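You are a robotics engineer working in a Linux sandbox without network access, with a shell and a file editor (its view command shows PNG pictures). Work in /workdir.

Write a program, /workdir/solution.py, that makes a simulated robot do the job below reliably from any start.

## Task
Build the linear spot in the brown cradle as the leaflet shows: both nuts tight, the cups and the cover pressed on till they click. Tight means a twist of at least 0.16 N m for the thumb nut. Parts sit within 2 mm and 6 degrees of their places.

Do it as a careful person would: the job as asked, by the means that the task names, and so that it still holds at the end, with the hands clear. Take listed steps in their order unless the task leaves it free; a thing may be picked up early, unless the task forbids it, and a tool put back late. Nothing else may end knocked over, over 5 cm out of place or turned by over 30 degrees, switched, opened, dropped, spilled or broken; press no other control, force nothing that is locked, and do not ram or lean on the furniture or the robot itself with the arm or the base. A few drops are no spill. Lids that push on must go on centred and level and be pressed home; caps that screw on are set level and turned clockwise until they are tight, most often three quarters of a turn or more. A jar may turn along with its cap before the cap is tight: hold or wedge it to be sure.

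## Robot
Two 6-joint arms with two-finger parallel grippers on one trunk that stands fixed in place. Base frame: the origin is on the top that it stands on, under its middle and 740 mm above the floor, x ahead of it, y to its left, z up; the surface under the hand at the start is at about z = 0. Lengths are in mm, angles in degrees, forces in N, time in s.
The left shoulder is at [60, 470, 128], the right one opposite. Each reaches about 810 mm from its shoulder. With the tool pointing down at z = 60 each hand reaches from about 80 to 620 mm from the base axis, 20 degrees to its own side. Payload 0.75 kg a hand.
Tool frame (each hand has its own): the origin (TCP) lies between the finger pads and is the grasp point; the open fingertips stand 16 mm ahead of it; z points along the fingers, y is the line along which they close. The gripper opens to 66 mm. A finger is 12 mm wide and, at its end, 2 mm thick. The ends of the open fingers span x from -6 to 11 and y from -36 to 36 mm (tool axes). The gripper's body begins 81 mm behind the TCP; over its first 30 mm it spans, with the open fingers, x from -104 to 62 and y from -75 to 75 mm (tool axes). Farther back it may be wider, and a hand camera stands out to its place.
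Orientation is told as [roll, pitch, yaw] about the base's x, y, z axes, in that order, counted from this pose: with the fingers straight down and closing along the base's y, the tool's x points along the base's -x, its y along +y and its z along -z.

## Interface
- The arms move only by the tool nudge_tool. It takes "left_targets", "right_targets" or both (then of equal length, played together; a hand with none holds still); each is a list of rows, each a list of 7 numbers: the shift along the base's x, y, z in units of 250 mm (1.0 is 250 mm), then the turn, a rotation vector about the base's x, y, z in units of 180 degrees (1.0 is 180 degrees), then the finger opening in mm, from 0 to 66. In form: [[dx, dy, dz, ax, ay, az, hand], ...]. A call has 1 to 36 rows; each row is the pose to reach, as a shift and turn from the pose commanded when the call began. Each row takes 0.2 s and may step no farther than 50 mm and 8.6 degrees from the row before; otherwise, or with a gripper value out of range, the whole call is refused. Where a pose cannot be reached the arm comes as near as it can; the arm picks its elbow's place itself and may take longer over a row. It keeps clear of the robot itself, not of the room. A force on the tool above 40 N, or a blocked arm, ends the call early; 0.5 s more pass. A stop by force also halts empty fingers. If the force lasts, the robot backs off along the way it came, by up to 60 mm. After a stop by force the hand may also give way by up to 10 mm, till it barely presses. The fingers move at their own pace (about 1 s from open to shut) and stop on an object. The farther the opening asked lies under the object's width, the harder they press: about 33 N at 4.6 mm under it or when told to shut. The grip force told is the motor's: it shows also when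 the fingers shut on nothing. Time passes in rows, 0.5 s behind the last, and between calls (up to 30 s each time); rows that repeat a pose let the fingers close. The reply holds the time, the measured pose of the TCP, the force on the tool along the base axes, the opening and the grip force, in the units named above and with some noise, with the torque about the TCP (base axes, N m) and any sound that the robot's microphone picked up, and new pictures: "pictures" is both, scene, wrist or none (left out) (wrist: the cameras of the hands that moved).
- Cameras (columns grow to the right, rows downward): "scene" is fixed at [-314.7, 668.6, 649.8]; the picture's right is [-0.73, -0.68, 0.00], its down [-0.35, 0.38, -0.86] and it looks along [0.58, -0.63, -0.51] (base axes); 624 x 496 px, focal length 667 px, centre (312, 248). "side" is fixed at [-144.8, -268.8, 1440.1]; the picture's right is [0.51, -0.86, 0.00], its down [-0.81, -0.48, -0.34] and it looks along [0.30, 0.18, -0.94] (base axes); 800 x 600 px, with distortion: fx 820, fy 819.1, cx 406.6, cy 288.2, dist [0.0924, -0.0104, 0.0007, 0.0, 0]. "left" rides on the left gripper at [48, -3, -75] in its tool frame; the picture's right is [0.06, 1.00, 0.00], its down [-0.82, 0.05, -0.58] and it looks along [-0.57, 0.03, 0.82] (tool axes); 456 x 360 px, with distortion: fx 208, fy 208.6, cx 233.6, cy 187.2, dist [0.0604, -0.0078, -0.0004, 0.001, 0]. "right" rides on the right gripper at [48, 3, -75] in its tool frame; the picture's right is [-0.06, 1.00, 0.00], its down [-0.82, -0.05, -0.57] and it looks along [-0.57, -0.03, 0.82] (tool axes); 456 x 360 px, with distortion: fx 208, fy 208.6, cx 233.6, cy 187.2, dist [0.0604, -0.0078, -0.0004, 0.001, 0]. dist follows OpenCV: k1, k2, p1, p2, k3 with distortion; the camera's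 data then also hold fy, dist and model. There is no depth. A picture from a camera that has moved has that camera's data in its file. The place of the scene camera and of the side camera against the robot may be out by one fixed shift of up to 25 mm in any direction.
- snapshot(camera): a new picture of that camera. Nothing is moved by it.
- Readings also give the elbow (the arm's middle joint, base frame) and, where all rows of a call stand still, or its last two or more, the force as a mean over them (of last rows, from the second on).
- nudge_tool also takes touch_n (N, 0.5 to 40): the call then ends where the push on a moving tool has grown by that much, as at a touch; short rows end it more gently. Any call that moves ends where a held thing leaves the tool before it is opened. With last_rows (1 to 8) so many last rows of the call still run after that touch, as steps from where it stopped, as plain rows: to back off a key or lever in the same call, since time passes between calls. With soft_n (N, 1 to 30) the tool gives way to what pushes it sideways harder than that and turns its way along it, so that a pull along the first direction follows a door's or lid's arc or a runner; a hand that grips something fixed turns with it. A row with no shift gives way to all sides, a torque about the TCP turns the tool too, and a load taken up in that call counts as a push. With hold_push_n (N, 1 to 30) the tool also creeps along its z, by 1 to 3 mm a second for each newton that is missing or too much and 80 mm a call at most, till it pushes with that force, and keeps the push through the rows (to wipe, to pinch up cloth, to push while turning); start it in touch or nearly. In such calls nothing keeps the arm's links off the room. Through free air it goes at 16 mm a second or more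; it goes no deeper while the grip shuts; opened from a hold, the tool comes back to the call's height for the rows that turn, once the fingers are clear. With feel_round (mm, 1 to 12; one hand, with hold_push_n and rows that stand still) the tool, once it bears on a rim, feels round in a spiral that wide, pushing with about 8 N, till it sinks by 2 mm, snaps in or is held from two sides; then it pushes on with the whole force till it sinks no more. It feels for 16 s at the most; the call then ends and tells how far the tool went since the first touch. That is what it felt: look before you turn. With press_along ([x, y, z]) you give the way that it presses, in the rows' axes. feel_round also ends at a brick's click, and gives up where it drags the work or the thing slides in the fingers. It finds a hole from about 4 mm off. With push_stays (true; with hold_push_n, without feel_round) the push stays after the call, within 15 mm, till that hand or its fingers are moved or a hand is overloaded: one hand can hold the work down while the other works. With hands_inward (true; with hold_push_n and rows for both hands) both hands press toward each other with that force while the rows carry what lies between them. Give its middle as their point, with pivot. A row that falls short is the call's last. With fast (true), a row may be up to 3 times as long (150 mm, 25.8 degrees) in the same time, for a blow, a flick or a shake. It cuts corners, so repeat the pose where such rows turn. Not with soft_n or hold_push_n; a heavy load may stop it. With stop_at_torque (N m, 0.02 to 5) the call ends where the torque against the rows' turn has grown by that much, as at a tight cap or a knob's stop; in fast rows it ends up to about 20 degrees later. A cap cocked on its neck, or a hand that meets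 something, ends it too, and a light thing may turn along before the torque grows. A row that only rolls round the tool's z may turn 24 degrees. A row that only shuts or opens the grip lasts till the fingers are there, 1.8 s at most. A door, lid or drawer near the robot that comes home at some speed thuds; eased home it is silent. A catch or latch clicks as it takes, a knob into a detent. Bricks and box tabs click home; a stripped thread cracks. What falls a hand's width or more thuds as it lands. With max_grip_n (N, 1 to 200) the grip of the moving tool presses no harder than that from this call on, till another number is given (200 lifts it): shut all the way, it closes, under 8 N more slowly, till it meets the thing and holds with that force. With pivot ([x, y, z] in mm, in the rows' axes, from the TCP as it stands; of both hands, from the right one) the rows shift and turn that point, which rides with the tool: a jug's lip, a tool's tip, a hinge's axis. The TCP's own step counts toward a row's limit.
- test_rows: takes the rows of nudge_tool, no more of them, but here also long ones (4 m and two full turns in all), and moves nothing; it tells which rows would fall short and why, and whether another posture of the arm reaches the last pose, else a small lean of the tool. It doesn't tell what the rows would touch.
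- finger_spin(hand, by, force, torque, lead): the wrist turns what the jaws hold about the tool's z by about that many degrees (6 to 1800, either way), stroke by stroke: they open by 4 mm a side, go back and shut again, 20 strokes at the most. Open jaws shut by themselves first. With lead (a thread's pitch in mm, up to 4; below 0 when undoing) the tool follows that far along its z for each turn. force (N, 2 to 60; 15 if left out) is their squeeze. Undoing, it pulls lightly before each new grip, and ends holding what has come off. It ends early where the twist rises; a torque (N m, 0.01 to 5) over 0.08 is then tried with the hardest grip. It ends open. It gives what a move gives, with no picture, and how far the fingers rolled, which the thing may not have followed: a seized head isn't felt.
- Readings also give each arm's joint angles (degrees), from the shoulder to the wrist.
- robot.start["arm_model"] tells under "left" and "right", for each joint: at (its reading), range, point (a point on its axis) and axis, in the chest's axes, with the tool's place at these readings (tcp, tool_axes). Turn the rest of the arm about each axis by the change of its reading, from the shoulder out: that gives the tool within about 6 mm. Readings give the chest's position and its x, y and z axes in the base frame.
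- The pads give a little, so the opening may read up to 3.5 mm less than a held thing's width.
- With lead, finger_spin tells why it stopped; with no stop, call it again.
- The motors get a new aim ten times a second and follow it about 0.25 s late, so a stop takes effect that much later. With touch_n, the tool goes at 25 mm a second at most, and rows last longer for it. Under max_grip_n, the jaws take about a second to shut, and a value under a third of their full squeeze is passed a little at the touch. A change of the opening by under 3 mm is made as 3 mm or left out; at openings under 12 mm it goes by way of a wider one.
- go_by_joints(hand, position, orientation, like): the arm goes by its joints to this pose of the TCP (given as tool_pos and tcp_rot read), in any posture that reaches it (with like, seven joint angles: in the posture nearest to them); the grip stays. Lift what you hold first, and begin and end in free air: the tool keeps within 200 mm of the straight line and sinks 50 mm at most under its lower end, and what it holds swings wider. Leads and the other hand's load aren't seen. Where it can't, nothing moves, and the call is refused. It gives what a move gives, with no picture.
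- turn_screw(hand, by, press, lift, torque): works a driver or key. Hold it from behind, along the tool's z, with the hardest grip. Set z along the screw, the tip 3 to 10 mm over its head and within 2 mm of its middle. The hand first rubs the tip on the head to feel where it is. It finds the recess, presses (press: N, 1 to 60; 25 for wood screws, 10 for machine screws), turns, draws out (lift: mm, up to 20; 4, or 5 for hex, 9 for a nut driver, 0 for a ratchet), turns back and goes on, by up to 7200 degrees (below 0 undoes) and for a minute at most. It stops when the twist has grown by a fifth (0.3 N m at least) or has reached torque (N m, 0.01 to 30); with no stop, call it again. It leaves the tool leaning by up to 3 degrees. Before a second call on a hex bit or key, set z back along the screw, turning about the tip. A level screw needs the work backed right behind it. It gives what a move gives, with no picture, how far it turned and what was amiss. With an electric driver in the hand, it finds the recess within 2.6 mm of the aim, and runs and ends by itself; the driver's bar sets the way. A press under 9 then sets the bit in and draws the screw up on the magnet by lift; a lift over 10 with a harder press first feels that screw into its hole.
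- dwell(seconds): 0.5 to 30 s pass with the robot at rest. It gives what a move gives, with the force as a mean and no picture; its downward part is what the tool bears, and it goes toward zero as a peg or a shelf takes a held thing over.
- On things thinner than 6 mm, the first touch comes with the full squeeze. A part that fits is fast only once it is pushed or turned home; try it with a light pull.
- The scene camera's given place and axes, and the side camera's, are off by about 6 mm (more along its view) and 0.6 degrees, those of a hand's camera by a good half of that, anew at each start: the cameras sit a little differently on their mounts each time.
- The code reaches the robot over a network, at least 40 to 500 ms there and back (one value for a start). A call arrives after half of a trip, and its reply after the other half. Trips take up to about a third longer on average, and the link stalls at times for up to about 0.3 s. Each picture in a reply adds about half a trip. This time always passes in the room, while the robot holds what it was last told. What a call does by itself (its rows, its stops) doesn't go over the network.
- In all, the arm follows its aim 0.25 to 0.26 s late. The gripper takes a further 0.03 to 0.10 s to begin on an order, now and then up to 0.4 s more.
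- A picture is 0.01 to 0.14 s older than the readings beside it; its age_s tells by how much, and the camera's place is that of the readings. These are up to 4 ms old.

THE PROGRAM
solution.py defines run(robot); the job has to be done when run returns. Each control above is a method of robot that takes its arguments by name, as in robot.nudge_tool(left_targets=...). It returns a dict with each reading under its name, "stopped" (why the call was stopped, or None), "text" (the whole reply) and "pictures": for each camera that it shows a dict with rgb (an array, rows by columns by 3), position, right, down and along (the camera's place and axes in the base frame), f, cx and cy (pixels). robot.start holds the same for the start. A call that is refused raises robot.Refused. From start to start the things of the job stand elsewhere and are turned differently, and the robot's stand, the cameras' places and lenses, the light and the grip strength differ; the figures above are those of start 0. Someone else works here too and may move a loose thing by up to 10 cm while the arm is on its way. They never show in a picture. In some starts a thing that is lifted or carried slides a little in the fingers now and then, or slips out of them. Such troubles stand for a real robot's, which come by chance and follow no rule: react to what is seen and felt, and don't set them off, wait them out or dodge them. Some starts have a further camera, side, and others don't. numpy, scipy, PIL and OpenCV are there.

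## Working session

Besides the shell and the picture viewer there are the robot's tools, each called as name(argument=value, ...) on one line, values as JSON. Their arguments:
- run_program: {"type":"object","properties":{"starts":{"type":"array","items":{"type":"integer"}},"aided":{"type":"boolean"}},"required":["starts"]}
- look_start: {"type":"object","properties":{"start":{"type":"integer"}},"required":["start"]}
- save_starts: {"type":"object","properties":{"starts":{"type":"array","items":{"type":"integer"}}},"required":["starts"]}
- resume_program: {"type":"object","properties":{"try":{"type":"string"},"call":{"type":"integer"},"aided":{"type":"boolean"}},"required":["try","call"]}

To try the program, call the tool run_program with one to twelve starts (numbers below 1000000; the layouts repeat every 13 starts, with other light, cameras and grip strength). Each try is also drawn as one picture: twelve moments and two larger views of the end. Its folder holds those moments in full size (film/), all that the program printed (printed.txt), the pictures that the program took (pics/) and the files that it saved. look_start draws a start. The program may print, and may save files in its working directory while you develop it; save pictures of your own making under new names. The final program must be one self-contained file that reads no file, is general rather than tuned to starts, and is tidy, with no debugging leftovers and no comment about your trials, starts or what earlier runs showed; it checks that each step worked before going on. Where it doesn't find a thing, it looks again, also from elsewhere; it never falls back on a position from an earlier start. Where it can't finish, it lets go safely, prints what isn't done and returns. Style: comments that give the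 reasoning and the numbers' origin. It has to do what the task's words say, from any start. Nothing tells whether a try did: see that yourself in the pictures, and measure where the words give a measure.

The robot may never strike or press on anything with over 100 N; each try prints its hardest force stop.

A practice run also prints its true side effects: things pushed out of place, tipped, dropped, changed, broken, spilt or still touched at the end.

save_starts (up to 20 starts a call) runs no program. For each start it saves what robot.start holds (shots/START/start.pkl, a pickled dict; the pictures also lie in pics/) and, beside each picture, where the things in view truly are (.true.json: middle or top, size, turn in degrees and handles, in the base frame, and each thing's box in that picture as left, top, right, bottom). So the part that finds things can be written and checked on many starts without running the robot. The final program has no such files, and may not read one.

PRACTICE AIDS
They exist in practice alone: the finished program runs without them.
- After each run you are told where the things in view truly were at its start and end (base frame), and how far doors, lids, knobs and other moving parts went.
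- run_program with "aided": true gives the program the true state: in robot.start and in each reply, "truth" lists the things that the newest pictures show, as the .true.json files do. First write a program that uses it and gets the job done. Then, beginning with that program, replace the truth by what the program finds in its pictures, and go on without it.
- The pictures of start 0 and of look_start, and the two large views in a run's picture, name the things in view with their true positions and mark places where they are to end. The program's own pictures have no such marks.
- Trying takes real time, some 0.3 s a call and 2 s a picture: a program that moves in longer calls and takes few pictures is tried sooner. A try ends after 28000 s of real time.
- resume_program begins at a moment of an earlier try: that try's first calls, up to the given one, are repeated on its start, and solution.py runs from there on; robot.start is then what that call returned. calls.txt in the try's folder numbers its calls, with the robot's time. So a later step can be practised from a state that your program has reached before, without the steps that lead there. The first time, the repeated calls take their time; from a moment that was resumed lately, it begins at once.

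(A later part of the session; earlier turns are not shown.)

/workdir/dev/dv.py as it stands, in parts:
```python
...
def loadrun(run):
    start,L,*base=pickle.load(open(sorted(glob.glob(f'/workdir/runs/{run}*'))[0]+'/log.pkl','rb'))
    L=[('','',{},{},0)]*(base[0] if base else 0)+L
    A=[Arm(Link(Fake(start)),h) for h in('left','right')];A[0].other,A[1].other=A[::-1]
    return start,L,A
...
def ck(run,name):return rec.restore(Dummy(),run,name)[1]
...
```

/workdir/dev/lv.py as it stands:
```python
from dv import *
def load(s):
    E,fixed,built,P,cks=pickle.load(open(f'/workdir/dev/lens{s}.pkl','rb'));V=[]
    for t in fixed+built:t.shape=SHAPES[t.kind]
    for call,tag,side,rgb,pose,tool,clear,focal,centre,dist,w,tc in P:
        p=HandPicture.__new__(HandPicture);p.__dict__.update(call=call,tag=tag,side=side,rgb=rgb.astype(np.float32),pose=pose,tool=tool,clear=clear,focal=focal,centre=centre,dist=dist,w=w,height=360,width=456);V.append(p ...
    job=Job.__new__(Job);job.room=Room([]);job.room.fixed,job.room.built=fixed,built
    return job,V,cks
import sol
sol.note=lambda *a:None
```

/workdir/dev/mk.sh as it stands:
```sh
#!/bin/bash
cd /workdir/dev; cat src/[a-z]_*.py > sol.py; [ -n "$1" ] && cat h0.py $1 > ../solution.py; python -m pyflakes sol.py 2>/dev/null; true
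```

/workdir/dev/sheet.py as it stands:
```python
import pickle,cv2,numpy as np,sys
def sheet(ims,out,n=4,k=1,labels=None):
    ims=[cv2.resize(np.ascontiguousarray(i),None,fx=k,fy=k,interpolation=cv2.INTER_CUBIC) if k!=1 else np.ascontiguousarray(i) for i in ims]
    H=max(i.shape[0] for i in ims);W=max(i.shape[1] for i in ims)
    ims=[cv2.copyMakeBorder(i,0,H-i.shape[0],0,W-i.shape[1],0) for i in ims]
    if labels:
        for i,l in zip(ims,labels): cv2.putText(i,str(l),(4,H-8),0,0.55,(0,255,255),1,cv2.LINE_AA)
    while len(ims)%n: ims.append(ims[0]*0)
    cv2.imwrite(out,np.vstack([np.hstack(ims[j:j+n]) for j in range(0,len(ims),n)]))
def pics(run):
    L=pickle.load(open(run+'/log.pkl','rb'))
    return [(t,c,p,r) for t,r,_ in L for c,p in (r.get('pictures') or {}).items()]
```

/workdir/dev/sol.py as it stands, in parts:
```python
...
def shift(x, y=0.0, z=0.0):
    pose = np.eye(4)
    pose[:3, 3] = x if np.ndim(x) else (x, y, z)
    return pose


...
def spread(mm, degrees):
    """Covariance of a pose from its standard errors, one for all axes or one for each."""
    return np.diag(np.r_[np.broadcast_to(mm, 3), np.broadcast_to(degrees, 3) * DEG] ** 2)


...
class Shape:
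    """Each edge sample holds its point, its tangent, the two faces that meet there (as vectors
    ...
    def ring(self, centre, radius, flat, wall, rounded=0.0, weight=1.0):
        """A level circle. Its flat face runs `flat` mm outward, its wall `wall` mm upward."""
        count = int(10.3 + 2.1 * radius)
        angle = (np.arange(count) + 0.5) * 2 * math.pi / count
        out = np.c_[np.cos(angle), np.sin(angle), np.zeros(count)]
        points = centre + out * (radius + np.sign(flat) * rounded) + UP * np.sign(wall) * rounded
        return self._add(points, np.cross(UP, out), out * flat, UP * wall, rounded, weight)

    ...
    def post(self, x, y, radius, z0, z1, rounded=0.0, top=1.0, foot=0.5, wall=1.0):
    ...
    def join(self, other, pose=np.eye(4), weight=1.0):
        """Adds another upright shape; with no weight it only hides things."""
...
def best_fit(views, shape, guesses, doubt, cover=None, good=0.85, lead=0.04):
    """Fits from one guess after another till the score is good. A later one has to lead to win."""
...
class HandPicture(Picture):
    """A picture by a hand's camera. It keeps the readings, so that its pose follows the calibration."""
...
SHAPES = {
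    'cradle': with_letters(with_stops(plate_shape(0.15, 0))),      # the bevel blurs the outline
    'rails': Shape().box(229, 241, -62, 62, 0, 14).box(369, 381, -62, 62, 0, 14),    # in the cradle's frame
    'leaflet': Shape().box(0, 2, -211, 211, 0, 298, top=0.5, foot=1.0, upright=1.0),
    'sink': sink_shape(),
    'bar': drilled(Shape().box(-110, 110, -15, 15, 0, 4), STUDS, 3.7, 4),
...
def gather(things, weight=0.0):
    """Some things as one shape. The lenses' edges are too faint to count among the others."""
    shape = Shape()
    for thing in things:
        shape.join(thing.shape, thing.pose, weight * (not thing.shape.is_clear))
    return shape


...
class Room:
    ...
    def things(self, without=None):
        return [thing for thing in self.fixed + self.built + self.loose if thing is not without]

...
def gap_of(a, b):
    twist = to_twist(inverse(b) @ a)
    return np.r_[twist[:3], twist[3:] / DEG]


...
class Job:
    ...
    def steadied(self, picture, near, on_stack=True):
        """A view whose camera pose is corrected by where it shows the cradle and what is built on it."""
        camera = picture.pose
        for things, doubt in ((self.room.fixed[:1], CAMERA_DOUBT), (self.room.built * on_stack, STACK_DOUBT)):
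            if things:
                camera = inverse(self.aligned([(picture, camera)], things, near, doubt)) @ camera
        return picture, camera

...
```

```bash
cd /workdir/dev; sed -n 1,300p src/i_job.py
```

```text
# --------------------------------------------------------------------------------------
# The job.
# --------------------------------------------------------------------------------------
# In the leaflet's order. `places` run along the cradle. The rest are heights of the underside: when
# seated; at the gates, where the part meets something that it has to pass; and where it is let go.
Step = collections.namedtuple('Step', 'places seat gates let_go')
STEPS = {'sink': Step((0,), 10.0, (18.0,), 8.5), 'bar': Step((0,), 40.0, (64.0,), 39.0),
         'strip': Step((0,), 44.0, (64.0,), 43.0), 'carrier': Step((0,), 45.6, (64.0,), 44.6),
         'nut': Step(STUDS, 53.6, (64.0,), 56.6), 'lens': Step(CELLS, 47.6, (53.6,), 48.6),
         'cup': Step(CELLS, 53.6, (62.6,), 62.8), 'clip': Step(TABS, 25.0, (39.5,), 25.0),
         'cover': Step((0,), 36.3, (68.0, 54.0, 40.0), 36.0)}
LOADS = {'sink': 3.0, 'bar': 2.0, 'carrier': 0.4, 'cover': 0.6}         # N, from the arm's sag
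HOVER = 6.0
# Radius about the shoulder, tilt and azimuths whose pictures cover an arm's half of the table.
SURVEY = ((175, -22, (20, -20, -60, -100)), (260, 0, (-85, -35, 15)), (390, 0, (5, -35, -75)), (470, 15, (-65, -35, -5)))
CAMERA_DOUBT = spread(0.4, 0.12)                            # what calibration leaves
STACK_DOUBT = spread((0.8, 0.8, 0.05), (0.02, 0.02, 0.3))   # the play in the cradle


def note(*words):
    print(*words)


def gap_of(a, b):
    twist = to_twist(inverse(b) @ a)
    return np.r_[twist[:3], twist[3:] / DEG]


def is_long(kind):
    return SIZES[kind][0] > 100


def levelled(pose, height):
    return lying(*pose[:2, 3], yaw_of(pose), height)


class Job:
    def __init__(self, robot):
        self.link = Link(robot)
        self.arms = [Arm(self.link, side) for side in ('left', 'right')]
        self.arms[0].other, self.arms[1].other = self.arms[::-1]
        self.room = Room(self.arms)
        self.source = None              # where the part in hand was taken from
        self.first_hold = None          # and how it lay in the fingers then
        self.pending = None             # the part that is set on but not yet fast, and its place
        self.last_seen = {}             # kind: where a part went missing
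        self.searches = 0

    @property
    def cradle(self):
        return self.room.fixed[0].pose

    # ---- Moving about ----
    @staticmethod
    def parking(arm):
        return arm.from_polar([0, 250, 190, 0, 0, 0])

    def travel(self, arm, goal, opening=None):
        if arm.lost:
            arm.rise()
        arm.follow(self.room.route(arm, goal, opening or arm.opening), opening)

    def park(self, arm):
        if np.linalg.norm(arm.tool[:3, 3] - self.parking(arm)[:3, 3]) > 20:
            self.travel(arm, self.parking(arm))

    # ---- Looking ----
    def sweep(self, arm, swing=0.0):
        """At 200 mm the hand passes over everything, the leaflet included."""
        pictures = []
        for radius, tilt, azimuths in SURVEY:
            for azimuth in (np.array(azimuths) + swing) * DEG * arm.sign:
                place = arm.shoulder[:2] + radius * np.array([math.cos(azimuth), math.sin(azimuth)])
                self.travel(arm, hand_pose((*place, 200), azimuth, tilt * DEG), 66)
                pictures.append(arm.look())
        self.park(arm)
        return pictures

    def study_cradle(self, arm, seed):
        """Pictures of the cradle with the wrist bent many ways, which tells its joints' errors apart."""
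        random, poses, solids = np.random.default_rng(seed), [], self.room.solids()
        for _ in range(3000):
            tool = hand_pose((0, 0, 0), -arm.sign * random.uniform(-50, 170) * DEG,
                             random.uniform(-10, 35) * DEG, random.uniform(-20, 20) * DEG)
            target = carry(self.cradle, (arm.sign * np.sign(self.cradle[1, 0]) * random.uniform(0, 100), 15, PLATE_TOP))
            tool[:3, 3] = target - carry(tool @ arm.mount, unit((0, -0.35, 1)) * random.uniform(160, 240))
            # Uncalibrated, the hand may be 25 mm off, and the tallest part has 54.
            if (len(poses) < 10 and tool[2, 3] > 95 and arm.strain(tool, 6) < math.inf
                    and self.room.clearance(solids, [tool], hand_balls(66))[0] > 50):
                poses.append(tool)
        pictures = []
        for tool in sorted(poses, key=lambda pose: arm.polar(pose)[5]):
            self.travel(arm, tool)
            pictures.append(arm.look())
        self.park(arm)
        return pictures

    def without_leaflet(self, pictures):
        """Its white and its drawings would pass for parts."""
        board = [(0, y, z) for y in np.linspace(-211, 211, 30) for z in np.linspace(0, 298, 20)]
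        for picture in pictures:
            picture.mask(carry(inverse(picture.pose) @ self.room.fixed[1].pose, board), 3)
        return pictures

    def take_stock(self, pictures):
        """The distinct kinds go first and rule out their places for the others."""
        top, self.room.loose = TopView(self.without_leaflet(pictures)), []
        for kind in ('strip', 'bar', 'cover', 'carrier', 'sink', 'nut', 'clip', 'cup', 'lens'):
            if self.goals(kind):
                self.room.loose += top.parts(kind, len(self.goals(kind)), self.room.solids())
        note('stock', [(thing.kind, round(thing.score, 2), *map(round, thing.pose[:3, 3])) for thing in self.room.loose], len(self.room.loose))

    def survey(self):
        for arm in self.arms:
            arm.reset(self.parking(arm))
        pictures = []
        for arm in self.arms:
            own = self.sweep(arm)
            arm.table_colour = np.median([np.median(picture.rgb[picture.clear], 0) for picture in own], 0)
            pictures += own
        top = TopView(pictures)
        cradle, leaflet = Thing('cradle', top.cradle()), Thing('leaflet', top.leaflet())
        self.room.fixed = [cradle, leaflet]
        for seed, arm in enumerate(self.arms):
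            pictures += self.study_cradle(arm, seed)
        score = calibrate(self.arms, pictures, cradle)
        leaflet.pose = Fit(views_of(pictures, leaflet.pose, 20), leaflet.shape, TopView(pictures).leaflet(),
                           spread(5, 2), (7, 4, 2)).pose
        rails = Thing('rails', cradle.pose)
        self.room.fixed.append(rails)
        self.take_stock(pictures)
        # The parts that lie flat on the table spread the calibration over all of it.
        sightings = [(picture, cradle, cradle.shape) for picture in pictures]
        for thing in self.room.loose:
            if thing.kind not in ('bar', 'strip', 'sink') and abs(thing.pose[2, 3]) < 6:
                thing.pose = levelled(thing.pose, 0.0)
                sightings += [(picture, thing, thing.shape) for picture, _ in views_of(pictures, thing.pose)]
        score = min(score, adjust(self.arms, sightings, (4, 2.5, 1.5, 1.5)))
        note('calibration', round(score, 2), cradle.pose[:2, 3], yaw_of(cradle.pose) / DEG)
        rails.pose = cradle.pose
        for thing in self.room.loose:
            thing.pose = Fit(views_of(pictures, thing.pose), thing.shape, thing.pose, spread(2, 1), (3, 1.5, 1.5)).pose

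    def lose(self, thing):
        self.room.loose.remove(thing)
        self.last_seen[thing.kind] = thing.pose[:3, 3] * (1, 1, 0)

    def search(self, kind):
        """Looks for a part from three sides round where it went missing; else over the whole table."""
        self.searches += 1
        if kind in self.last_seen:
            place, pictures = self.last_seen.pop(kind), []
            arm = min(self.arms, key=lambda arm: np.linalg.norm(arm.shoulder - place))
            self.park(arm.other)
            inward = lying(0, 0, math.atan2(*(arm.shoulder - place)[1::-1]))
            for way in ((0.5, -0.5, 1), (0.3, 0, 1), (0.5, 0.5, 1)):
                tool = self.room.viewpoint(arm, place, [carry(inward, way)], 240, seed=self.searches)
                if tool is not None:
                    self.travel(arm, tool, 66)
                    pictures.append(arm.look())
            top = TopView(self.without_leaflet(pictures), place[:2] - 190, place[:2] + 190)
            found = top.parts(kind, 1, self.room.solids())
            note('  found', [(round(thing.score, 2), thing.pose[:3, 3]) for thing in found], 'near', place)
            self.room.loose += found
            if found:
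                return
        for arm in self.arms:
            self.park(arm)
        self.take_stock([picture for arm in self.arms for picture in self.sweep(arm, (12, -12, 0)[self.searches % 3])])
        if not any(thing.kind == kind for thing in self.room.loose):
            raise Trouble('no %s is to be seen' % kind)

    def aligned(self, views, things, near, doubt):
        """The rigid motion that brings some things to where the views show them."""
        frame = shift(near)
        shape = Shape().join(gather(things, 1.0), inverse(frame))
        cover = gather([thing for thing in self.room.things() if thing not in things])
        fit = Fit(views, shape, frame, doubt, (1.5 + 3 * doubt[0, 0] ** 0.5, 1.5, 1.5), cover)
        note('    aligned', [thing.kind for thing in things][:1], gap_of(fit.pose, frame), round(fit.score, 2), round(fit.count))
        return fit.pose @ inverse(frame)

    def steadied(self, picture, near, on_stack=True):
        """A view whose camera pose is corrected by where it shows the cradle and what is built on it."""
        camera = picture.pose
        for things, doubt in ((self.room.fixed[:1], CAMERA_DOUBT), (self.room.built * on_stack, STACK_DOUBT)):
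            if things:
                camera = inverse(self.aligned([(picture, camera)], things, near, doubt)) @ camera
        return picture, camera

    def follow_stack(self, pictures, near):
        """The assembly can slide in the cradle, and the carrier on the studs."""
        views = [self.steadied(picture, near, False) for picture in pictures]
        upper = [thing for thing in self.room.built if thing.kind in ('carrier', 'lens', 'cup')]
        for things, doubt in ((self.room.built, 2 * STACK_DOUBT), (upper, STACK_DOUBT / 4)):
            if things:
                motion = self.aligned(views, things, near, doubt)
                for thing in things:
                    thing.pose = levelled(motion @ thing.pose, thing.pose[2, 3])

    # ---- Taking ----
    def take(self, thing, transfer):
        arm, width = transfer.arm, span(thing.kind, inverse(transfer.grasp))
        thing.pose = transfer.source
        self.park(arm.other)
        self.travel(arm, shift(0, 0, APPROACH) @ thing.pose @ transfer.grasp, min(66, width + 30))
        self.refit(thing, arm.look(), spread((1.5, 1.5, 0.5), (0.5, 0.5, 2)))
        arm.grip(width + 2 * transfer.gap)
        arm.go(shift(0, 0, 6) @ thing.pose @ transfer.grasp, step=10)
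        self.refit(thing, arm.look(), spread((0.7, 0.7, 0.4), (0.4, 0.4, 1)))
        tool = thing.pose @ transfer.grasp
        arm.settle(tool, TIP, 1.0, 2 * DEG)
        # The fingertips ride over the thinnest parts unless they are pressed onto the table.
        on_table = carry(tool, TIP)[2] < 1.2
        short = arm.lower(tool, TIP, -1.5 * on_table, 2.0)
        arm.relax(9.0 * on_table)
        note('  at grasp', gap_of(arm.tool, tool))
        if short > 4 or abs(arm.grip(0) - width + 1.0) > 3.2:
            self.lose(thing)
            raise Trouble('the fingers did not close on the ' + thing.kind)
        if on_table:
            arm.relax()
        arm.held, arm.hold, arm.load = thing, inverse(arm.tool) @ thing.pose, LOADS.get(thing.kind, 0.1)
        self.source = thing.pose
        self.in_hand(arm, spread((0.5, 2, 0.5), (1, 0.5, 2)))
        self.first_hold = arm.hold
        arm.rise()
        self.in_hand(arm, spread(0.7, 1))

    def refit(self, thing, picture, doubt):
        guesses = [thing.pose @ shift(x, y) for x in (0, -4, 4) for y in (0, -4, 4)]
        fit = best_fit([(picture, picture.pose)], thing.shape, guesses, doubt, gather(self.room.things(thing)))
        note('  refit', thing.kind, gap_of(fit.pose, thing.pose), round(fit.score, 2), round(fit.count))
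        if fit.score < 0.48:
            self.lose(thing)
            raise Trouble('the %s is not where it was' % thing.kind)
        thing.pose = fit.pose

    def in_hand(self, arm, doubt):
        """Finds the part in the fingers. It can have slid along the pads, or turned between them."""
        picture = arm.look()
        slips = sorted(itertools.product((0, -5, 5), (0, 4, 8), (0, -4, 4, -9, 9, -15, 15)), key=np.linalg.norm)
        guesses = [shift(x, 0, z + 12) @ turn('y', pitch * DEG) @ shift(0, 0, -12) @ arm.hold for x, z, pitch in slips]
        fit = best_fit([(picture, arm.camera_on_tool())], arm.held.shape, guesses, doubt, good=0.7, lead=0.15)
        note('  in hand', gap_of(fit.pose, arm.hold), round(fit.score, 2), round(fit.count), arm.width)
        if fit.score < 0.5 or not arm.holds():
            raise Trouble('the %s has slipped' % arm.held.kind)
        arm.hold, arm.held.pose = fit.pose, picture.tool @ fit.pose

    # ---- Setting on ----
    def watch(self, arm, goal, height):
        """The own camera sees little beside a long part, and judges its pitch poorly. So the other
        one comes to where it sees the part's end from the side and from above."""
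        watcher, across = arm.other, self.cradle[:3, 1]
        end = 95 * is_long(arm.held.kind) * np.sign(goal[1, 0]) * watcher.sign
        target = carry(levelled(goal, height), (end, 0, SIZES[arm.held.kind][2] / 2))
        others = np.vstack([self.room.balls_of(arm) + (0, 0, z, 0) for z in (goal[2, 3] - height, 0, APPROACH)])
        tool = self.room.viewpoint(watcher, target, (across + UP, -across + UP), 135, others)
        if tool is None:
            return [arm]
        self.travel(watcher, tool, 66)
        return [watcher, arm]

    def measure(self, arm, goal, doubt, lookers):
        """Finds the held part against the assembly, and so how the hand in effect holds it."""
        thing, pictures = arm.held, [looker.look() for looker in lookers]
        thing.pose = pictures[-1].tool @ arm.hold
        views = [self.steadied(picture, goal[:3, 3]) for picture in pictures]
        guesses = [thing.pose @ shift(x) for x in ((0, -4, 4, -8, 8) if is_long(thing.kind) else (0,))]
        guesses.append(pictures[-1].tool @ self.first_hold)
        fit = best_fit(views, thing.shape, guesses, doubt, gather(self.room.things(thing)))
        note('  measured', gap_of(fit.pose, thing.pose), round(fit.score, 2), 'off', gap_of(fit.pose, goal))
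        if fit.score < 0.55:
            return self.in_hand(arm, spread(1, 1.5))
        thing.pose, arm.hold = fit.pose, inverse(pictures[-1].tool) @ fit.pose

    def line_up(self, arm, gate, lookers):
        """Leaves the part hovering so that the shoulder lowers it straight through a gate."""
        twist = (0.25 if is_long(arm.held.kind) else 1.5) * DEG
        arm.go(shift(0, 0, HOVER) @ gate @ inverse(arm.hold), step=6)
        for doubt, within in ((spread((2.5, 1, 1), 1), 0.9), (spread(0.4, 0.4), 0.45)):
            self.measure(arm, gate, doubt, lookers)
            arm.settle(gate @ inverse(arm.hold), arm.hold[:3, 3], within, twist)
            note('  settled', self.link.robot.n, arm.offset(gate @ inverse(arm.hold), arm.hold[:3, 3])[0] / (1, 1, DEG))

    def lower_part(self, arm, place, height, force=4.0, sway=SWAY):
        """Lowers the held part toward a height, steering it down to a place. Gives the height reached."""
        reached = arm.lower(place @ inverse(arm.hold), arm.hold[:3, 3], height - place[2, 3], force, sway)
        note('  lowered to', height, self.link.robot.n, gap_of(arm.tool @ arm.hold, place), self.link.reply[arm.side + '_wrist_force'])
        return reached + place[2, 3]

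    def thread(self, arm, goal, lookers):
        """Takes the held part through its gates and down. Tells whether it got there."""
        step = STEPS[arm.held.kind]
        for height in step.gates:
            gate, below = levelled(goal, height), max(height - 5, step.let_go)
            self.line_up(arm, gate, lookers)
            # The cover's last gate is too near its seat to be told from it.
            passed = below + 3 if height > step.seat + 5 else math.inf
```

```bash
cd /workdir/dev; sed -n 301,600p src/i_job.py
```

```text
            if all(self.lower_part(arm, gate, below, 4.0, sway) > passed for sway in (SWAY, 2 * SWAY)):
                return False
        return below == step.let_go or self.lower_part(arm, goal, step.let_go, 2.0 if arm.held.kind == 'clip' else 4.0) < step.seat + 10

    def insert(self, arm, goal):
        """Gives the arms whose cameras see the part at its place."""
        top = STEPS[arm.held.kind].gates[0]
        above = levelled(goal, top + HOVER + 12)
        self.travel(arm, above @ inverse(arm.hold))
        lookers = [arm]
        for attempt in range(3):
            self.in_hand(arm, spread(1, 1.5))
            slid = np.linalg.norm(arm.hold[:3, 3] - self.first_hold[:3, 3]) > 1.3
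            if len(lookers) == 1 and (is_long(arm.held.kind) or slid or attempt):
                lookers = self.watch(arm, goal, top + HOVER)
            if self.thread(arm, goal, lookers):
                return lookers
            arm.rise(above[2, 3] - (arm.tool @ arm.hold)[2, 3])
        raise Trouble('the %s does not go on' % arm.held.kind)

    def release(self, arm):
        thing = arm.held
        thing.pose, arm.held, arm.load = arm.tool @ arm.hold, None, 0.0
        arm.relax()
        arm.grip(span(thing.kind, arm.hold) + 7)
        arm.rise()

    def set_down(self, arm, spot):
        thing = arm.held
        self.travel(arm, shift(0, 0, 15) @ spot @ inverse(arm.hold))
        self.in_hand(arm, spread(1, 1.5))
        arm.go(shift(0, 0, 4) @ spot @ inverse(arm.hold), step=5)
        self.lower_part(arm, spot, spot[2, 3] - 1.5, 2.0, 0.0)
        self.release(arm)
        thing.pose = shift(np.r_[thing.pose[:2, 3] - spot[:2, 3], 0]) @ spot

    # ---- Making fast ----
    def regrip(self, arm, seat, roll):
        """Takes a nut anew, with the wrist rolled back and the fingertips 6 mm over the nut's seat."""
        arm.grip(SIZES['nut'][1] + 9)
        if arm.lost:
            arm.rise()
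        tool = hand_pose(carry(seat, (0, 0, 6 + TIP[2])), 0.0)
        tool = tool @ turn('z', roll - arm.angles_for(tool)[5])
        arm.roll(roll, 22 * DEG)
        if abs(arm.tool[2, 3] - tool[2, 3]) > 3.0:
            arm.go(shift(0, 0, max(4.0, arm.tool[2, 3] - tool[2, 3] - 15)) @ tool, step=8)
            arm.settle(tool, np.zeros(3), 1.0, 5 * DEG)
            arm.lower(tool, np.zeros(3))
            arm.relax()
        elif np.linalg.norm(arm.tool[:2, 3] - tool[:2, 3]) > 2.0:
            arm.settle(tool, np.zeros(3), 1.0, 5 * DEG)
            arm.relax()
        note('   regrip', self.link.robot.n, arm.tool[:3, 3] - tool[:3, 3])
        if abs(arm.grip(0) - SIZES['nut'][1]) > 3:
            raise Trouble('the nut is not between the fingers')

    def screw_down(self, arm, seat):
        """About six turns of 1 mm. Free, the wrist reads up to 0.13 N m, all of it its own friction.
        The pads slip at 0.3 N m, and would walk off the nut if they went on slipping."""
        for _ in range(18):
            try:
                torque = arm.roll(120 * DEG, 7.5 * DEG, stop_at_torque=0.1)
                note('   stroke', torque, arm.tool[:3, 3] - seat[:3, 3])
            except Trouble:
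                self.regrip(arm, seat, 0.0)
                torques = []
                while len(torques) < 8 and max(torques, default=0) < 0.3:
                    torques.append(arm.roll(3 * DEG * (len(torques) + 1), 1.5 * DEG))
                note('   torques', torques)
                if max(torques) > 0.22:
                    arm.relax()
                    arm.grip(SIZES['nut'][1] + 9)
                    return arm.rise()
            else:
                arm.relax()
                self.regrip(arm, seat, -120 * DEG)
        raise Trouble('the nut does not get tight')

    def upright_over(self, top, headings):
        """A leaning hand would bear on one side only: the arm and pose that stand best on a place."""
        options = [(arm.strain(shift(0, 0, APPROACH) @ tool, 2) + tilt, arm, tool)
                   for arm in self.arms for heading in headings for tilt in (3, 7, 11, 15)
                   for tool in [hand_pose(top, heading, tilt * DEG) @ shift(-TIP)]]
        return min(options, key=lambda option: option[0])[1:]

    def press(self, thing, goal):
        """Both fingertips press till it snaps: on the cover beside its middle hole, and in a cup
        as a wedge, which centres itself 6 mm deep where fingertips on the rim would tip it."""
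        if thing.kind == 'cup':
            top, opening, headings, depths = carry(goal, (0, 0, 21)), 11, np.arange(0, 360, 15) * DEG, (3, 10)
        else:
            top, opening, headings, depths = carry(goal, (16, 0, 39.2)), 28, yaw_of(goal) + np.array([0, math.pi]), (-2.5, 3)
        arm, tool = self.upright_over(top, headings)
        self.park(arm.other)
        self.travel(arm, shift(0, 0, APPROACH) @ tool, 66)
        picture, camera = self.steadied(arm.look(), goal[:3, 3])
        tool = picture.pose @ inverse(camera) @ shift(np.r_[thing.pose[:2, 3] - goal[:2, 3], 0]) @ tool
        arm.go(shift(0, 0, 7) @ tool, opening, step=6)
        arm.settle(tool, TIP, 0.5, 5 * DEG)
        snaps = self.link.snaps
        with contextlib.suppress(Trouble):
            depth = -arm.lower(tool, TIP, -9, 3.0)
            note('  touch', arm.side, depth, gap_of(arm.tool, tool), arm.width, math.degrees(math.acos(-tool[2, 2])))
            if depths[0] < depth < depths[1]:
                arm.push(TIP)
        # Also after a stop the wedge is drawn together, or it would take the cup along.
        arm.grip(opening - 4)
        arm.rise()
        if self.link.snaps == snaps:
            raise Trouble('the %s did not click' % thing.kind)
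        return arm

    def inspections(self, thing, goal, lookers):
        """Pictures of a place, first from where the hands are, then from the side by each arm."""
        for looker in lookers:
            looker.grip(66)
        yield [looker.look() for looker in lookers]
        across, middle = self.cradle[:3, 1], carry(goal, (0, 0, SIZES[thing.kind][2] / 2))
        for arm in (lookers[-1], lookers[-1].other):
            self.park(arm.other)
            tool = self.room.viewpoint(arm, middle, (UP + across, UP - across), 170 if is_long(thing.kind) else 135)
            if tool is not None:
                self.travel(arm, tool, 66)
                yield [arm.look()]

    def check_seat(self, thing, goal, lookers, proud=0.0):
        """Finds a part at its place, or up to so many mm over it, and gives the pictures that show
        it. Heights are judged poorly from above, so only after the views from the side does it
        count as loose again."""
        tilts, slides = ((0, -2, 2, -5, 5), (0, -4, 4)) if is_long(thing.kind) else ((0,), (0,))
        guesses = [goal @ shift(x, 0, z) @ turn('y', tilt * DEG) for z in (0, 4, 8) for tilt in tilts for x in slides]
        ends = [(end * SIZES[thing.kind][0] / 2, 0, 0) for end in (-1, 0, 1)]
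        thing.pose, fits = goal, []
        for pictures in self.inspections(thing, goal, lookers):
            views = [self.steadied(picture, goal[:3, 3]) for picture in pictures]
            fit = best_fit(views, thing.shape, guesses, spread(1.5, 1.5), gather(self.room.things(thing)))
            off = carry(inverse(goal) @ fit.pose, ends)
            note('  seat', thing.kind, self.link.robot.n, gap_of(fit.pose, goal), round(fit.score, 2), round(fit.count))
            if fit.score > 0.5 and np.hypot(*off[1, :2]) < 3.0 and off[:, 2].max() < 3.0 + proud:
                thing.pose = fit.pose
                return pictures
            fits.append(fit)
        fit = max(fits, key=lambda fit: fit.score)
        self.pending, thing.pose = None, fit.pose
        if fit.score < 0.6:
            self.lose(thing)
        raise Trouble('the %s is not seated' % thing.kind)

    # ---- The order of work ----
    def goals(self, kind):
        """The places that are still free for a kind of part."""
        step, base = STEPS[kind], self.cradle
        for thing in self.room.built:
            if thing.kind == 'sink' or (thing.kind == 'carrier' and kind in ('lens', 'cup')):
                base = thing.pose
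        goals = [levelled(base, step.seat) @ lying(x, 0, math.pi * (x < 0)) for x in step.places]
        taken = [thing.pose[:2, 3] for thing in self.room.built if thing.kind == kind]
        return [goal for goal in goals if all(np.linalg.norm(goal[:2, 3] - place) > 12 for place in taken)]

    def choose(self, kind):
        """Pairs the loose parts with the free places so that few need a second hand. A part that
        lies on the assembly goes first."""
        things, goals = [thing for thing in self.room.loose if thing.kind == kind], self.goals(kind)
        things = [thing for thing in things if thing.pose[2, 3] > 20] or things
        rise = STEPS[kind].gates[0] - STEPS[kind].seat + HOVER + 12
        table = self.room.transfers(things, goals, rise)
        costs = np.array([[min(transfer.cost, 40) if transfer else 50 for transfer in row] for row in table])
        row, column = min(zip(*linear_sum_assignment(costs)), key=lambda pair: costs[pair])
        # At a cost of 10 the arm is stretched out or leans far; two easy transfers are safer.
        detour = self.room.detour(things[row], goals[column], rise) if costs[row, column] > 10 else None
        if detour and detour.cost + 6 < costs[row, column]:
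            return things[row], detour, False
        if table[row][column] is None:
            self.lose(things[row])
            raise Trouble('neither arm can bring the %s to its place' % kind)
        return things[row], table[row][column], True

    def advance(self, kind):
        """Brings one part to its place and makes it fast, or brings it within the other arm's reach."""
        lookers = None
        if self.pending is None:
            if not any(thing.kind == kind for thing in self.room.loose):
                self.search(kind)
            thing, transfer, direct = self.choose(kind)
            arm = transfer.arm
            note(kind.upper(), self.link.robot.n, round(self.link.reply['t']), arm.side, direct, round(transfer.cost, 1), thing.pose[:3, 3], transfer.goal[:3, 3], 'tilt', round(math.degrees(math.acos(-transfer.grasp[2, 2]))), transfer.gap)
            self.room.failed.append(transfer.source @ transfer.grasp)
            self.take(thing, transfer)
            self.room.failed.pop()
            if not direct:
                return self.set_down(arm, transfer.goal)
            lookers = self.insert(arm, transfer.goal)
            self.pending = thing, transfer.goal, arm
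            if kind == 'nut':
                arm.held, arm.load = None, 0.0
            else:
                self.release(arm)
        thing, goal, arm = self.pending
        thing.pose = goal
        if kind == 'nut':
            if lookers is None:
                self.check_seat(thing, goal, [arm], 7.0)
                self.park(arm.other)
                self.travel(arm, hand_pose(carry(goal, (0, 0, 40 + TIP[2])), arm.polar(goal)[0]), 66)
                self.regrip(arm, goal, -120 * DEG)
            self.screw_down(arm, goal)
        elif kind in ('cup', 'cover'):
            self.check_seat(thing, goal, lookers or [arm], 1.5)
            lookers = [self.press(thing, goal)]
        pictures = self.check_seat(thing, goal, lookers or [arm])
        self.pending, thing.pose = None, levelled(thing.pose, goal[2, 3])
        self.room.loose.remove(thing)
        self.room.built.append(thing)
        self.follow_stack(pictures, goal[:3, 3])
        note('  sink at', gap_of(self.room.built[0].pose, self.cradle)[[0, 1, 5]])

    def recover(self):
        """Leaves both hands empty and clear of the work. A part that is still held goes back to
        where it lay, or to a free place if that was on the assembly."""
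        for arm in self.arms:
            thing = arm.held
            if thing is not None and arm.holds():
                try:
                    arm.rise()
                    self.set_down(arm, self.source if self.source[2, 3] < 20 else self.room.free_spots(thing)[0])
                except Trouble:
                    self.put_down(arm)
            if arm.held is not None:
                thing.pose, arm.held, arm.load = arm.tool @ arm.hold, None, 0.0
                self.lose(thing)
            if arm.tool[2, 3] < 110:
                arm.grip(arm.width + 8)
                arm.rise()

    def put_down(self, arm):
        """Lowers whatever is between the fingers till it meets the table, over the nearest free place."""
        if arm.holds():
            spot = min(self.room.free_spots(arm.held), key=lambda spot: np.linalg.norm(spot[:2, 3] - arm.tool[:2, 3]))
            tool = shift(spot[:3, 3] - (arm.tool @ arm.hold)[:3, 3]) @ arm.tool
            self.travel(arm, shift(0, 0, 20) @ tool)
            arm.lower(tool, TIP, -3, 3.0, 0.0)
            arm.relax()

    def build(self):
        self.survey()
        for kind in STEPS:
            self.finish(kind)

    def finish(self, kind):
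        """Each part may need a second hand and a second try, and a few more are spare."""
        for _ in range(3 * len(STEPS[kind].places) + 5):
            try:
                self.advance(kind)
            except Trouble as trouble:
                note('TROUBLE', self.link.robot.n, trouble)
                self.recover()
            if not self.goals(kind):
                return
        raise Trouble('the %s could not be fitted' % kind)


def run(robot):
    job = Job(robot)
    try:
        job.build()
    except Trouble as trouble:
        missing = [kind for kind in STEPS if not job.room.fixed or job.goals(kind)]
        print('Stopped: %s. Not done: %s.' % (trouble, ', '.join(missing)))
    for arm in job.arms:
        job.park(arm)
```

```bash
cd /workdir/dev; cat rec.py dv.py ed.py; cat t18.py; cat t30.py; df -h /workdir | tail -1; du -sh ../runs
```

```text
import pickle, time as _time, glob, numpy as np, traceback, io
np.set_printoptions(suppress=True, precision=2, linewidth=170, legacy="1.25")
class Rec:
    """Wraps the robot: logs every call, saves checkpoints."""
    def __init__(s, robot, base=0):
        s._r = robot; s.start = robot.start; s.Refused = robot.Refused; s.log = []; s.tag = ''; s.base = base; s.first = dict(robot.start)
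    def __getattr__(s, name):
        if name.startswith('_'): raise AttributeError(name)
        f = getattr(s._r, name)
        def call(**kw):
            t = _time.time()
            try: rep = f(**kw)
            except s.Refused as e:
                print('REFUSED', s.n, name, e); raise
            s.log.append((s.tag, name, kw, dict(rep), _time.time() - t))
            if rep.get('stopped'): print('STOP', s.n, s.tag, rep['stopped'])
            odd = {k: v for k, v in rep.items() if k not in s.first and k not in ('stopped', 'pictures', 'text', 'truth') and 'allow a turn' not in k and 'mean force' not in k}
            if odd: print('  #', s.n, odd)
            return rep
        return call
    @property
    def n(s): return s.base + len(s.log)
    def save(s): pickle.dump((s.first, s.log, s.base), open('log.pkl', 'wb'))
    def keep(s, name, state):
        class P(pickle.Pickler):
            def persistent_id(self, o): return 'robot' if o is s else None
        with open(f'ck_{name}.pkl', 'wb') as f: P(f).dump((s.n, s.first, state))
        print('CHECKPOINT', name, s.n)
def restore(robot, run, name):
    R = Rec(robot)
    class U(pickle.Unpickler):
        def persistent_load(self, p): return R
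    R.base, R.first, state = U(open(sorted(glob.glob(f'/workdir/runs/{run}*'))[0] + f'/ck_{name}.pkl', 'rb')).load()
    if hasattr(state,"room") and not hasattr(state.room,"failed"): state.room.failed=[]
    return R, state
import sys,os,pickle,glob
HERE=os.path.dirname(os.path.abspath(__file__))
PIXEL_MIDDLE=0.5
os.system(HERE+'/mk.sh')
from sol import *
import rec
from sheet import sheet,pics
import lib0
def draw(pic,seen,shape,k=3,crop=None,cover=None,gamma=1,im=None):
    if im is None: im=cv2.resize((255*(pic.rgb[:,:,::-1]/255)**gamma).astype(np.uint8),None,fx=k,fy=k,interpolation=cv2.INTER_CUBIC)
    m=Marks(pic,seen,shape,cover)
    if len(m.points):
        m.search(3);gap,tr=m.match(seen,.7)
        for p,g,t in zip(m.pixels,gap,tr):
            cv2.circle(im,tuple(np.round(((p+.5)*k-.5)*8).astype(int)),9,(0,255,0) if (abs(g)<.9 and t>.03) else (255,0,255),-1,cv2.LINE_AA,3)
    if crop and len(m.points):
        lo=np.maximum(((m.pixels.min(0)-crop)*k).astype(int),0);hi=((m.pixels.max(0)+crop)*k).astype(int)
        im=im[lo[1]:hi[1],lo[0]:hi[0]]
    return im
def shapefit(make,par,free,obs,its=4,reach=(4,2.5,1.5,1.5),doubt=spread(30,10),tie=None,verbose=True):
    """obs: list of [pic, seen]; fits params 'free' and a pose per picture."""
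    par=dict(par)
    for rc in reach:
        sh=make(**par);n=len(free);H=np.eye(n)*1e-2;g=np.zeros(n);tot=0;ss=0
        alt=[make(**{**par,k:par[k]+1e-4}) for k in free]
        for o in obs:
            pic=o[0];d=o[2] if len(o)>2 else doubt
            f=Fit([(pic,np.eye(4))],sh,o[1],d,(rc,));seen=f.pose
            if len(o)<=2:o[1]=seen
            m=Marks(pic,seen,sh)
            if len(m.points)<10: continue
            m.search(rc+1);gap,tr=m.match(seen,max(.6,rc*.5));A=m.slopes(seen);w=tr*m.weights/.25
            eye=inverse(seen)[:3,3];B=np.zeros((len(gap),n));P0=sh.facing(eye)[0]
            for j,s2 in enumerate(alt):
                P1=s2.facing(eye)[0]
                if P1.shape==P0.shape:B[:,j]=(np.clip((P1-P0)[m.index]/1e-4,-5,5)*A[:,:3]).sum(1)
            AW=A.T*w;pr=np.linalg.inv(d);S=np.linalg.inv(AW@A+pr);C=AW@B
            ga=AW@gap-(pr@to_twist(inverse(o[1])@seen))
            H+=(B.T*w)@B-C.T@S@C;g+=(B.T*w)@gap-C.T@S@ga;tot+=w.sum();ss+=w@gap**2
        dx=np.linalg.solve(H,g)
        for k,d in zip(free,dx):par[k]+=d
    sd=np.sqrt(np.diag(np.linalg.inv(H)))
    if verbose:print('rms %.3f'%np.sqrt(ss/tot),' '.join('%s=%.2f(%.2f)'%(k,par[k],s) for k,s in zip(free,sd)))
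    return par
def ortho(pic,seen,x0,x1,y0,y1,z,k):
    gx,gy=np.meshgrid(x0+(np.arange(int((x1-x0)*k))+.5)/k,y1-(np.arange(int((y1-y0)*k))+.5)/k)
    L=carry(seen,np.dstack([gx,gy,gx*0+z]));px=pic.project(L)
    return pic.sample(px),pic.shows(px),L
def grid(im,x0,y1,k,step=10):
    im=np.ascontiguousarray(im)
    for x in np.arange(np.ceil(x0/step)*step,x0+im.shape[1]/k,step):
        u=int((x-x0)*k);cv2.line(im,(u,0),(u,8),(0,255,255));cv2.putText(im,'%g'%x,(u-8,20),0,.35,(0,255,255))
    for y in np.arange(np.floor(y1/step)*step,y1-im.shape[0]/k,-step):
        v=int((y1-y)*k);cv2.line(im,(0,v),(8,v),(0,255,255));cv2.putText(im,'%g'%y,(10,v+4),0,.35,(0,255,255))
    return im
np.set_printoptions(suppress=True,linewidth=170,precision=2)
class Fake:
    def __init__(s,start):s.start=start
def loadrun(run):
    start,L,*base=pickle.load(open(sorted(glob.glob(f'/workdir/runs/{run}*'))[0]+'/log.pkl','rb'))
    L=[('','',{},{},0)]*(base[0] if base else 0)+L
    A=[Arm(Link(Fake(start)),h) for h in('left','right')];A[0].other,A[1].other=A[::-1]
    return start,L,A
def handpics(L,arms,tags=None):
    V=[]
    for i,(t,n,kw,r,dt) in enumerate(L):
        if tags is None or t in tags or t.split(' ')[0] in tags:
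            for a in arms:
                if a.side in (r.get('pictures') or {}) and a.side+'_joint angles' in r:p=HandPicture(a,r);p.tag=t;p.call=i+1;V.append(p)
    return V
def bgr(p,g=1):return (255*(p.rgb[...,::-1]/255)**g).astype(np.uint8)
class Dummy:
    start={};Refused=Exception
def ck(run,name):return rec.restore(Dummy(),run,name)[1]
import json
NAMES={'heat sink':'sink','copper bar':'bar','led strip':'strip','lens carrier':'carrier','spring clip':'clip','cell lens':'lens','thumb nut':'nut','glare cup':'cup'}
def topose(t):
    k=NAMES.get(t['name'],'cover');P=lying(*t['centre'][:2],t['yaw']*DEG,t['foot_top_z'][0]);return k,P
def truth(s):
    T={}
    for f in glob.glob(f'/workdir/shots/{s%13}/pics/*.true.json'):
        for t in json.load(open(f))['things']:T[(t['name'],*t['centre'])]=t
    return list(T.values())
def survey(s,cals=None):
    start,L,arms=loadrun(f'010_start{s}');E,C=(cals or pickle.load(open(HERE+'/cal12.pkl','rb')))[s]
    for a,e in zip(arms,E):a.errors=e.copy()
    V=handpics(L,arms)
    for a in arms:a.table_colour=np.median([np.median(p.rgb[p.clear],0) for p in V if p.arm is a and p.tag=='survey'],0)
    return arms,C,V
def runpics(run,name):
    st=ck(run,name);job=st[0] if isinstance(st,tuple) else st;start,L,_=loadrun(run);return job,handpics(L,job.arms),L
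def zoom(p,P,shape,r=70,k=5,at=(0,0,0),cover=None,g=.7,marks=True):
    seen=inverse(p.pose)@P;c=p.project(carry(seen,at));im=draw(p,seen,shape,k,cover=cover,gamma=g) if marks else cv2.resize(bgr(p,g),None,fx=k,fy=k,interpolation=cv2.INTER_CUBIC)
    return cv2.getRectSubPix(im,(2*r*k,int(1.5*r*k)),tuple(map(float,(c+.5)*k)))
def sub(f,a,b):
    s=open('/workdir/dev/src/'+f).read();assert s.count(a)==1,(f,a,s.count(a));open('/workdir/dev/src/'+f,'w').write(s.replace(a,b))
from lv import *
D=pickle.load(open('seat.pkl','rb'))
def mk(r=10.3,ro=0.3,h=15,clear=True):
    sh=Shape().post(0,0,r,6,h,ro,foot=1).post(0,0,7.6,0,6,.3,top=0,foot=.3,wall=.3);sh.is_clear=clear;return sh
res=[]
for name,sh,g,b in(('old',SHAPES['lens'],0,1),('g4',mk(),4,.8),('g8',mk(),8,1.),('g8r',mk(10.2,1),8,1.)):
    sol.GAIN,sol.BLUR=g,b;out=[]
    for s,cov,P,v in D:
        f=best_fit([v],sh,[P],spread(1,1.5),cov);out.append('%5.2f %5.1f %4.1f %4.1f'%(f.score,*gap_of(f.pose,P)[:3]))
    res.append(out)
for d,*r in zip(D,*res):print(d[0],d[3][0].call,' | '.join(r))
from dv import *
D=pickle.load(open('lenstake.pkl','rb'))
def mk(r=10.3,r1=10.3,h1=6,rf=6.5,h=15,wf=.6,w1=1,ro=.3,top=1):
    sh=Shape().post(0,0,r,h1,h,ro,top=top,foot=0).ring((0,0,h1),r1,-r1,9,ro,w1).post(0,0,rf,0,6,.3,top=0,foot=wf,wall=0);sh.is_clear=True;return sh
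obs=[]
for s,P,V in D:
    f=Fit([(v,v.pose) for v in V[:2]],mk(),levelled(P,0),spread((1,1,.2),.1))
    obs+=[[v,inverse(v.pose)@f.pose,spread((.5,.5,.3),.2)] for v in V[:2]]
par=shapefit(mk,dict(r=10.3,r1=10.3,h1=6,rf=6.5,h=15),['r','r1','h1','rf','h'],obs,reach=(2.5,1.5,1.5,1.5))
par=shapefit(mk,dict(r=10.3,r1=10.3,h1=6,rf=6.5,h=15),['r1','rf'],obs,reach=(2.5,1.5,1.5,1.5))
for name,sh in(('old',SHAPES['lens']),('new',mk(**par)),('w.5',mk(**par,w1=.5,wf=1)),('sharp',mk(**par,w1=.5,wf=1,ro=0))):
    out=[]
    for s,P,V in D:
        f=Fit([(v,v.pose) for v in V[:2]],sh,levelled(P,0),spread((1,1,.2),.1));p=V[2]
        g=Fit([(p,p.pose)],sh,f.pose,spread((2,2,.5),(1,.5,2)))
        alt=max(Fit([(p,p.pose)],sh,g.pose@shift(x,0,z),spread(1,1.5)).score for x,z in((5,0),(-5,0),(0,-4),(0,4),(5,-4),(-5,-4)))
        out.append('%.2f/%.2f/%.2f'%(f.score,g.score,alt))
    print(name,*out)
/dev/vda        252G   11G   71G  13% /
8.0G	../runs
```

```bash
cd /workdir/dev; mkdir -p old/src_ctx9a; cp src/* old/src_ctx9a/; cat > t31.py <<'E'
from dv import *
import re
def mk(r=10.3,r1=10.4,rf=6.7,w1=.5,wf=1):
    sh=Shape().post(0,0,r,6,15,.3,foot=0).ring((0,0,6),r1,-r1,9,.3,w1).post(0,0,rf,0,6,.3,top=0,foot=wf,wall=0);sh.is_clear=True;return sh
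shapes=[SHAPES['lens'],mk(),mk(r1=10.3,w1=.7)]
for s in (39,41,45,47,51):
    run=f'044_start{s}';txt=open(f'/workdir/runs/{run}/out.txt').read()
    cks=[int(x) for x in re.findall(r'CHECKPOINT (\d+)',txt)]
    start,L,_=loadrun(run)
    for n in map(int,re.findall(r'seat lens (\d+)',txt)):
        job=ck(run,str(min(c for c in cks if c>=n)));r=L[n-1][3]
        arm=[a for a in job.arms if a.side in r['pictures']][0];p=HandPicture(arm,r)
        lens=[t for t in job.room.built if t.kind=='lens']
        if not lens:continue
        t=lens[-1];job.room.built.remove(t);import sol;sol.note=lambda *a:0
        v=job.steadied(p,t.pose[:3,3]);cov=gather(job.room.things());out=[]
        for sh in shapes:
            f=best_fit([v],sh,[t.pose@shift(0,0,z) for z in(0,4,8)],spread(1.5,1.5),cov);out.append('%.2f %4.1f %4.1f %4.1f'%(f.score,*gap_of(f.pose,t.pose)[:3]))
        print(s,n,' | '.join(out))
E
python t31.py
```

```text
39 643 1.00  0.0  0.0  0.2 | 1.00  0.0  0.0  0.2 | 1.00  0.0  0.0  0.2
39 675 1.00  0.0 -0.0  0.3 | 1.00  0.0 -0.0  0.3 | 1.00  0.0 -0.0  0.3
39 703 1.00  0.0  0.0  0.5 | 1.00  0.0  0.0  0.5 | 1.00  0.0  0.0  0.5
39 733 1.00  0.2 -0.1  0.4 | 1.00  0.2 -0.1  0.4 | 1.00  0.2 -0.1  0.4
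39 773 1.00 -0.1 -0.0  0.4 | 1.00 -0.1 -0.0  0.4 | 1.00 -0.1 -0.0  0.4
41 619 1.00  0.0 -0.0  0.1 | 1.00  0.0 -0.0  0.1 | 1.00  0.0 -0.0  0.1
41 650 1.00  0.1  0.0  0.2 | 1.00  0.1  0.0  0.2 | 1.00  0.1  0.0  0.2
41 679 0.91 -0.1  0.0  0.3 | 0.91 -0.1  0.0  0.3 | 0.91 -0.1  0.0  0.3
41 713 0.95  0.3 -0.0  0.4 | 0.95  0.3 -0.0  0.4 | 0.95  0.3 -0.0  0.4
41 748 0.66 -1.0  0.5  3.2 | 0.60 -0.9  0.5  3.2 | 0.62 -1.0  0.5  3.3
41 750 0.95  0.5 -0.1  0.2 | 0.95  0.5 -0.1  0.2 | 0.95  0.5 -0.1  0.2
45 626 1.00  0.0  0.0  0.1 | 1.00  0.0  0.0  0.1 | 1.00  0.0  0.0  0.1
45 657 1.00  0.0  0.0  0.2 | 1.00  0.0  0.0  0.2 | 1.00  0.0  0.0  0.2
45 689 1.00  0.0  0.0  0.1 | 1.00  0.0  0.0  0.1 | 1.00  0.0  0.0  0.1
45 722 0.55  0.7 -0.5  4.2 | 0.51  1.9 -0.2  0.8 | 0.51  1.9 -0.2  0.8
45 725 0.95  0.3 -0.1  0.0 | 0.95  0.3 -0.1  0.0 | 0.95  0.3 -0.1  0.0
45 757 0.89  0.0 -0.0  0.1 | 0.89  0.0 -0.0  0.1 | 0.89  0.0 -0.0  0.1
47 588 0.91 -0.0  0.1  0.3 | 0.91 -0.0  0.1  0.3 | 0.91 -0.0  0.1  0.3
47 619 0.91 -0.1 -0.1  0.4 | 0.91 -0.1 -0.1  0.4 | 0.91 -0.1 -0.1  0.4
47 655 1.00 -0.0 -0.0  0.5 | 1.00 -0.0 -0.0  0.5 | 1.00 -0.0 -0.0  0.5
47 691 0.93 -0.0 -0.0  0.3 | 0.93 -0.0 -0.0  0.3 | 0.93 -0.0 -0.0  0.3
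47 728 0.95 -0.1  0.0  0.2 | 0.95 -0.1  0.0  0.2 | 0.95 -0.1  0.0  0.2
51 556 0.86  0.0  0.1 -0.1 | 0.86  0.0  0.1 -0.1 | 0.86  0.0  0.1 -0.1
51 588 0.51 -0.1  0.1 -0.1 | 0.51 -0.1  0.1 -0.1 | 0.51 -0.1  0.1 -0.1
51 622 0.34  1.4 -0.3  5.0 | 0.27  1.6 -0.6  4.6 | 0.34  0.7  0.3  8.5
51 625 0.95  0.4 -0.2  0.1 | 0.95  0.4 -0.2  0.1 | 0.95  0.4 -0.2  0.1
51 657 0.90 -0.1  0.0 -0.2 | 0.90 -0.1  0.0 -0.2 | 0.90 -0.1  0.0 -0.2
51 692 0.91 -0.1  0.1  0.3 | 0.91 -0.1  0.1  0.3 | 0.91 -0.1  0.1  0.3
```

```bash
cd /workdir/dev; grep -h "^calibration" ../runs/044_*/out.txt ../runs/040_*/out.txt | cut -c1-60; grep -h "settled" ../runs/044_*/out.txt | python -c "
import sys,re,numpy as np
v=[[float(x) for x in re.findall(r'-?\d+\.?\d*',l.split('[')[1])] for l in sys.stdin]
d=np.hypot(*np.array(v)[:,:2].T)[1::2];print(len(d),np.percentile(d,[50,90,99,100]),np.sort(d)[-8:])"
grep -h "lowered to" ../runs/044_*/out.txt | python -c "
import sys,re,numpy as np
v=[(l.split()[2],[float(x) for x in re.findall(r'-?\d+\.?\d*',l.split('[')[1])]) for l in sys.stdin]
for h in sorted(set(a for a,b in v)):
  A=np.array([b[:6] for a,b in v if a==h]);d=np.hypot(*A[:,:2].T);print(h,len(d),np.percentile(d,[50,90,100]).round(1),'z',np.percentile(A[:,2],[0,50,100]).round(1))"
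```

```text
calibration 0.95 [329.19 -12.98] 89.75835060866861
calibration 0.96 [374.7   37.43] 89.94056873567706
calibration 0.96 [378.63 -62.17] 89.73577980770537
calibration 0.97 [386.13  41.21] 90.022643539891
calibration 0.96 [377.66 -60.53] 90.04378291878372
calibration 0.97 [377.06 -59.68] 90.08503984873883
calibration 0.97 [379.63 -57.25] 90.14690618168719
calibration 0.96 [379.06  38.72] 90.12175925465871
calibration 0.96 [381.38  45.68] 90.66574175278271
calibration 0.95 [380.6   43.37] 90.24943468302745
calibration 0.94 [378.9   38.96] 90.01707958802317
calibration 0.96 [385.34  45.79] 90.60688731554708
calibration 0.93 [374.46  37.57] 89.91769861456508
calibration 0.93 [378.59 -62.06] 89.74423726588886
calibration 0.97 [386.04  41.08] 90.02273885558857
calibration 0.94 [377.59 -60.63] 90.03624695801958
calibration 0.96 [377.47 -59.83] 90.09973698500349
calibration 0.95 [379.55 -57.1 ] 90.16010372346463
calibration 0.97 [378.96  38.85] 90.15302870560738
calibration 0.97 [381.6   45.55] 90.67288324683125
calibration 0.93 [380.6  43.3] 90.26349561387401
calibration 0.93 [379.07  39.1 ] 90.041156165533
calibration 0.95 [327.34  -7.76] 90.46277994548112
calibration 0.93 [385.15  45.79] 90.61777929912309
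234 [ 0.31622777  0.43406218  1.23029999 21.06715453] [ 0.80448741  0.86815897  0.92130342  0.93722996  1.11507847  1.28705089
  1.64842349 21.06715453]
-1.5 11 [0.7 1.1 1.8] z [-0.3  0.3  4.1]
-1.523633198958817 1 [1.2 1.2 1.2] z [0. 0. 0.]
-1.5349827863784953 1 [0.4 0.4 0.4] z [-0.2 -0.2 -0.2]
-1.6833209335319874 1 [0.2 0.2 0.2] z [0.2 0.2 0.2]
-1.7343503815276746 1 [0.9 0.9 0.9] z [0.2 0.2 0.2]
13.0 12 [0.7 0.9 1.8] z [-6.2 -5.5 -4.4]
25.0 20 [0.5 1.  1.4] z [-0.4  0.4  1.5]
34.5 20 [0.9 1.3 1.4] z [-6.6 -5.1 -4.2]
36.0 9 [1.3 1.6 2. ] z [-2.4 -2.1 -2. ]
39.0 12 [1.  1.5 1.7] z [-0.4  2.   4.9]
43.0 12 [0.9 1.1 1.3] z [-0.9  2.3  4.4]
44.6 12 [0.7 0.8 1.2] z [-0.3  0.5  1.1]
48.6 61 [ 0.8  1.4 33.6] z [-5.9 -4.9 55.1]
49.0 9 [0.8 1.3 1.6] z [-6.2 -5.5 -4.4]
56.6 24 [0.7 1.1 1.4] z [5.8 6.4 7.5]
59.0 60 [0.7 1.2 1.8] z [-7.  -4.5 -2.8]
62.8 55 [0.9 1.5 2.5] z [-2.6 -0.2  2.3]
63.0 9 [0.8 1.5 1.7] z [-7.1 -4.9 -3.1]
8.5 12 [0.6 0.7 0.7] z [-0.2  0.6  1.9]
```

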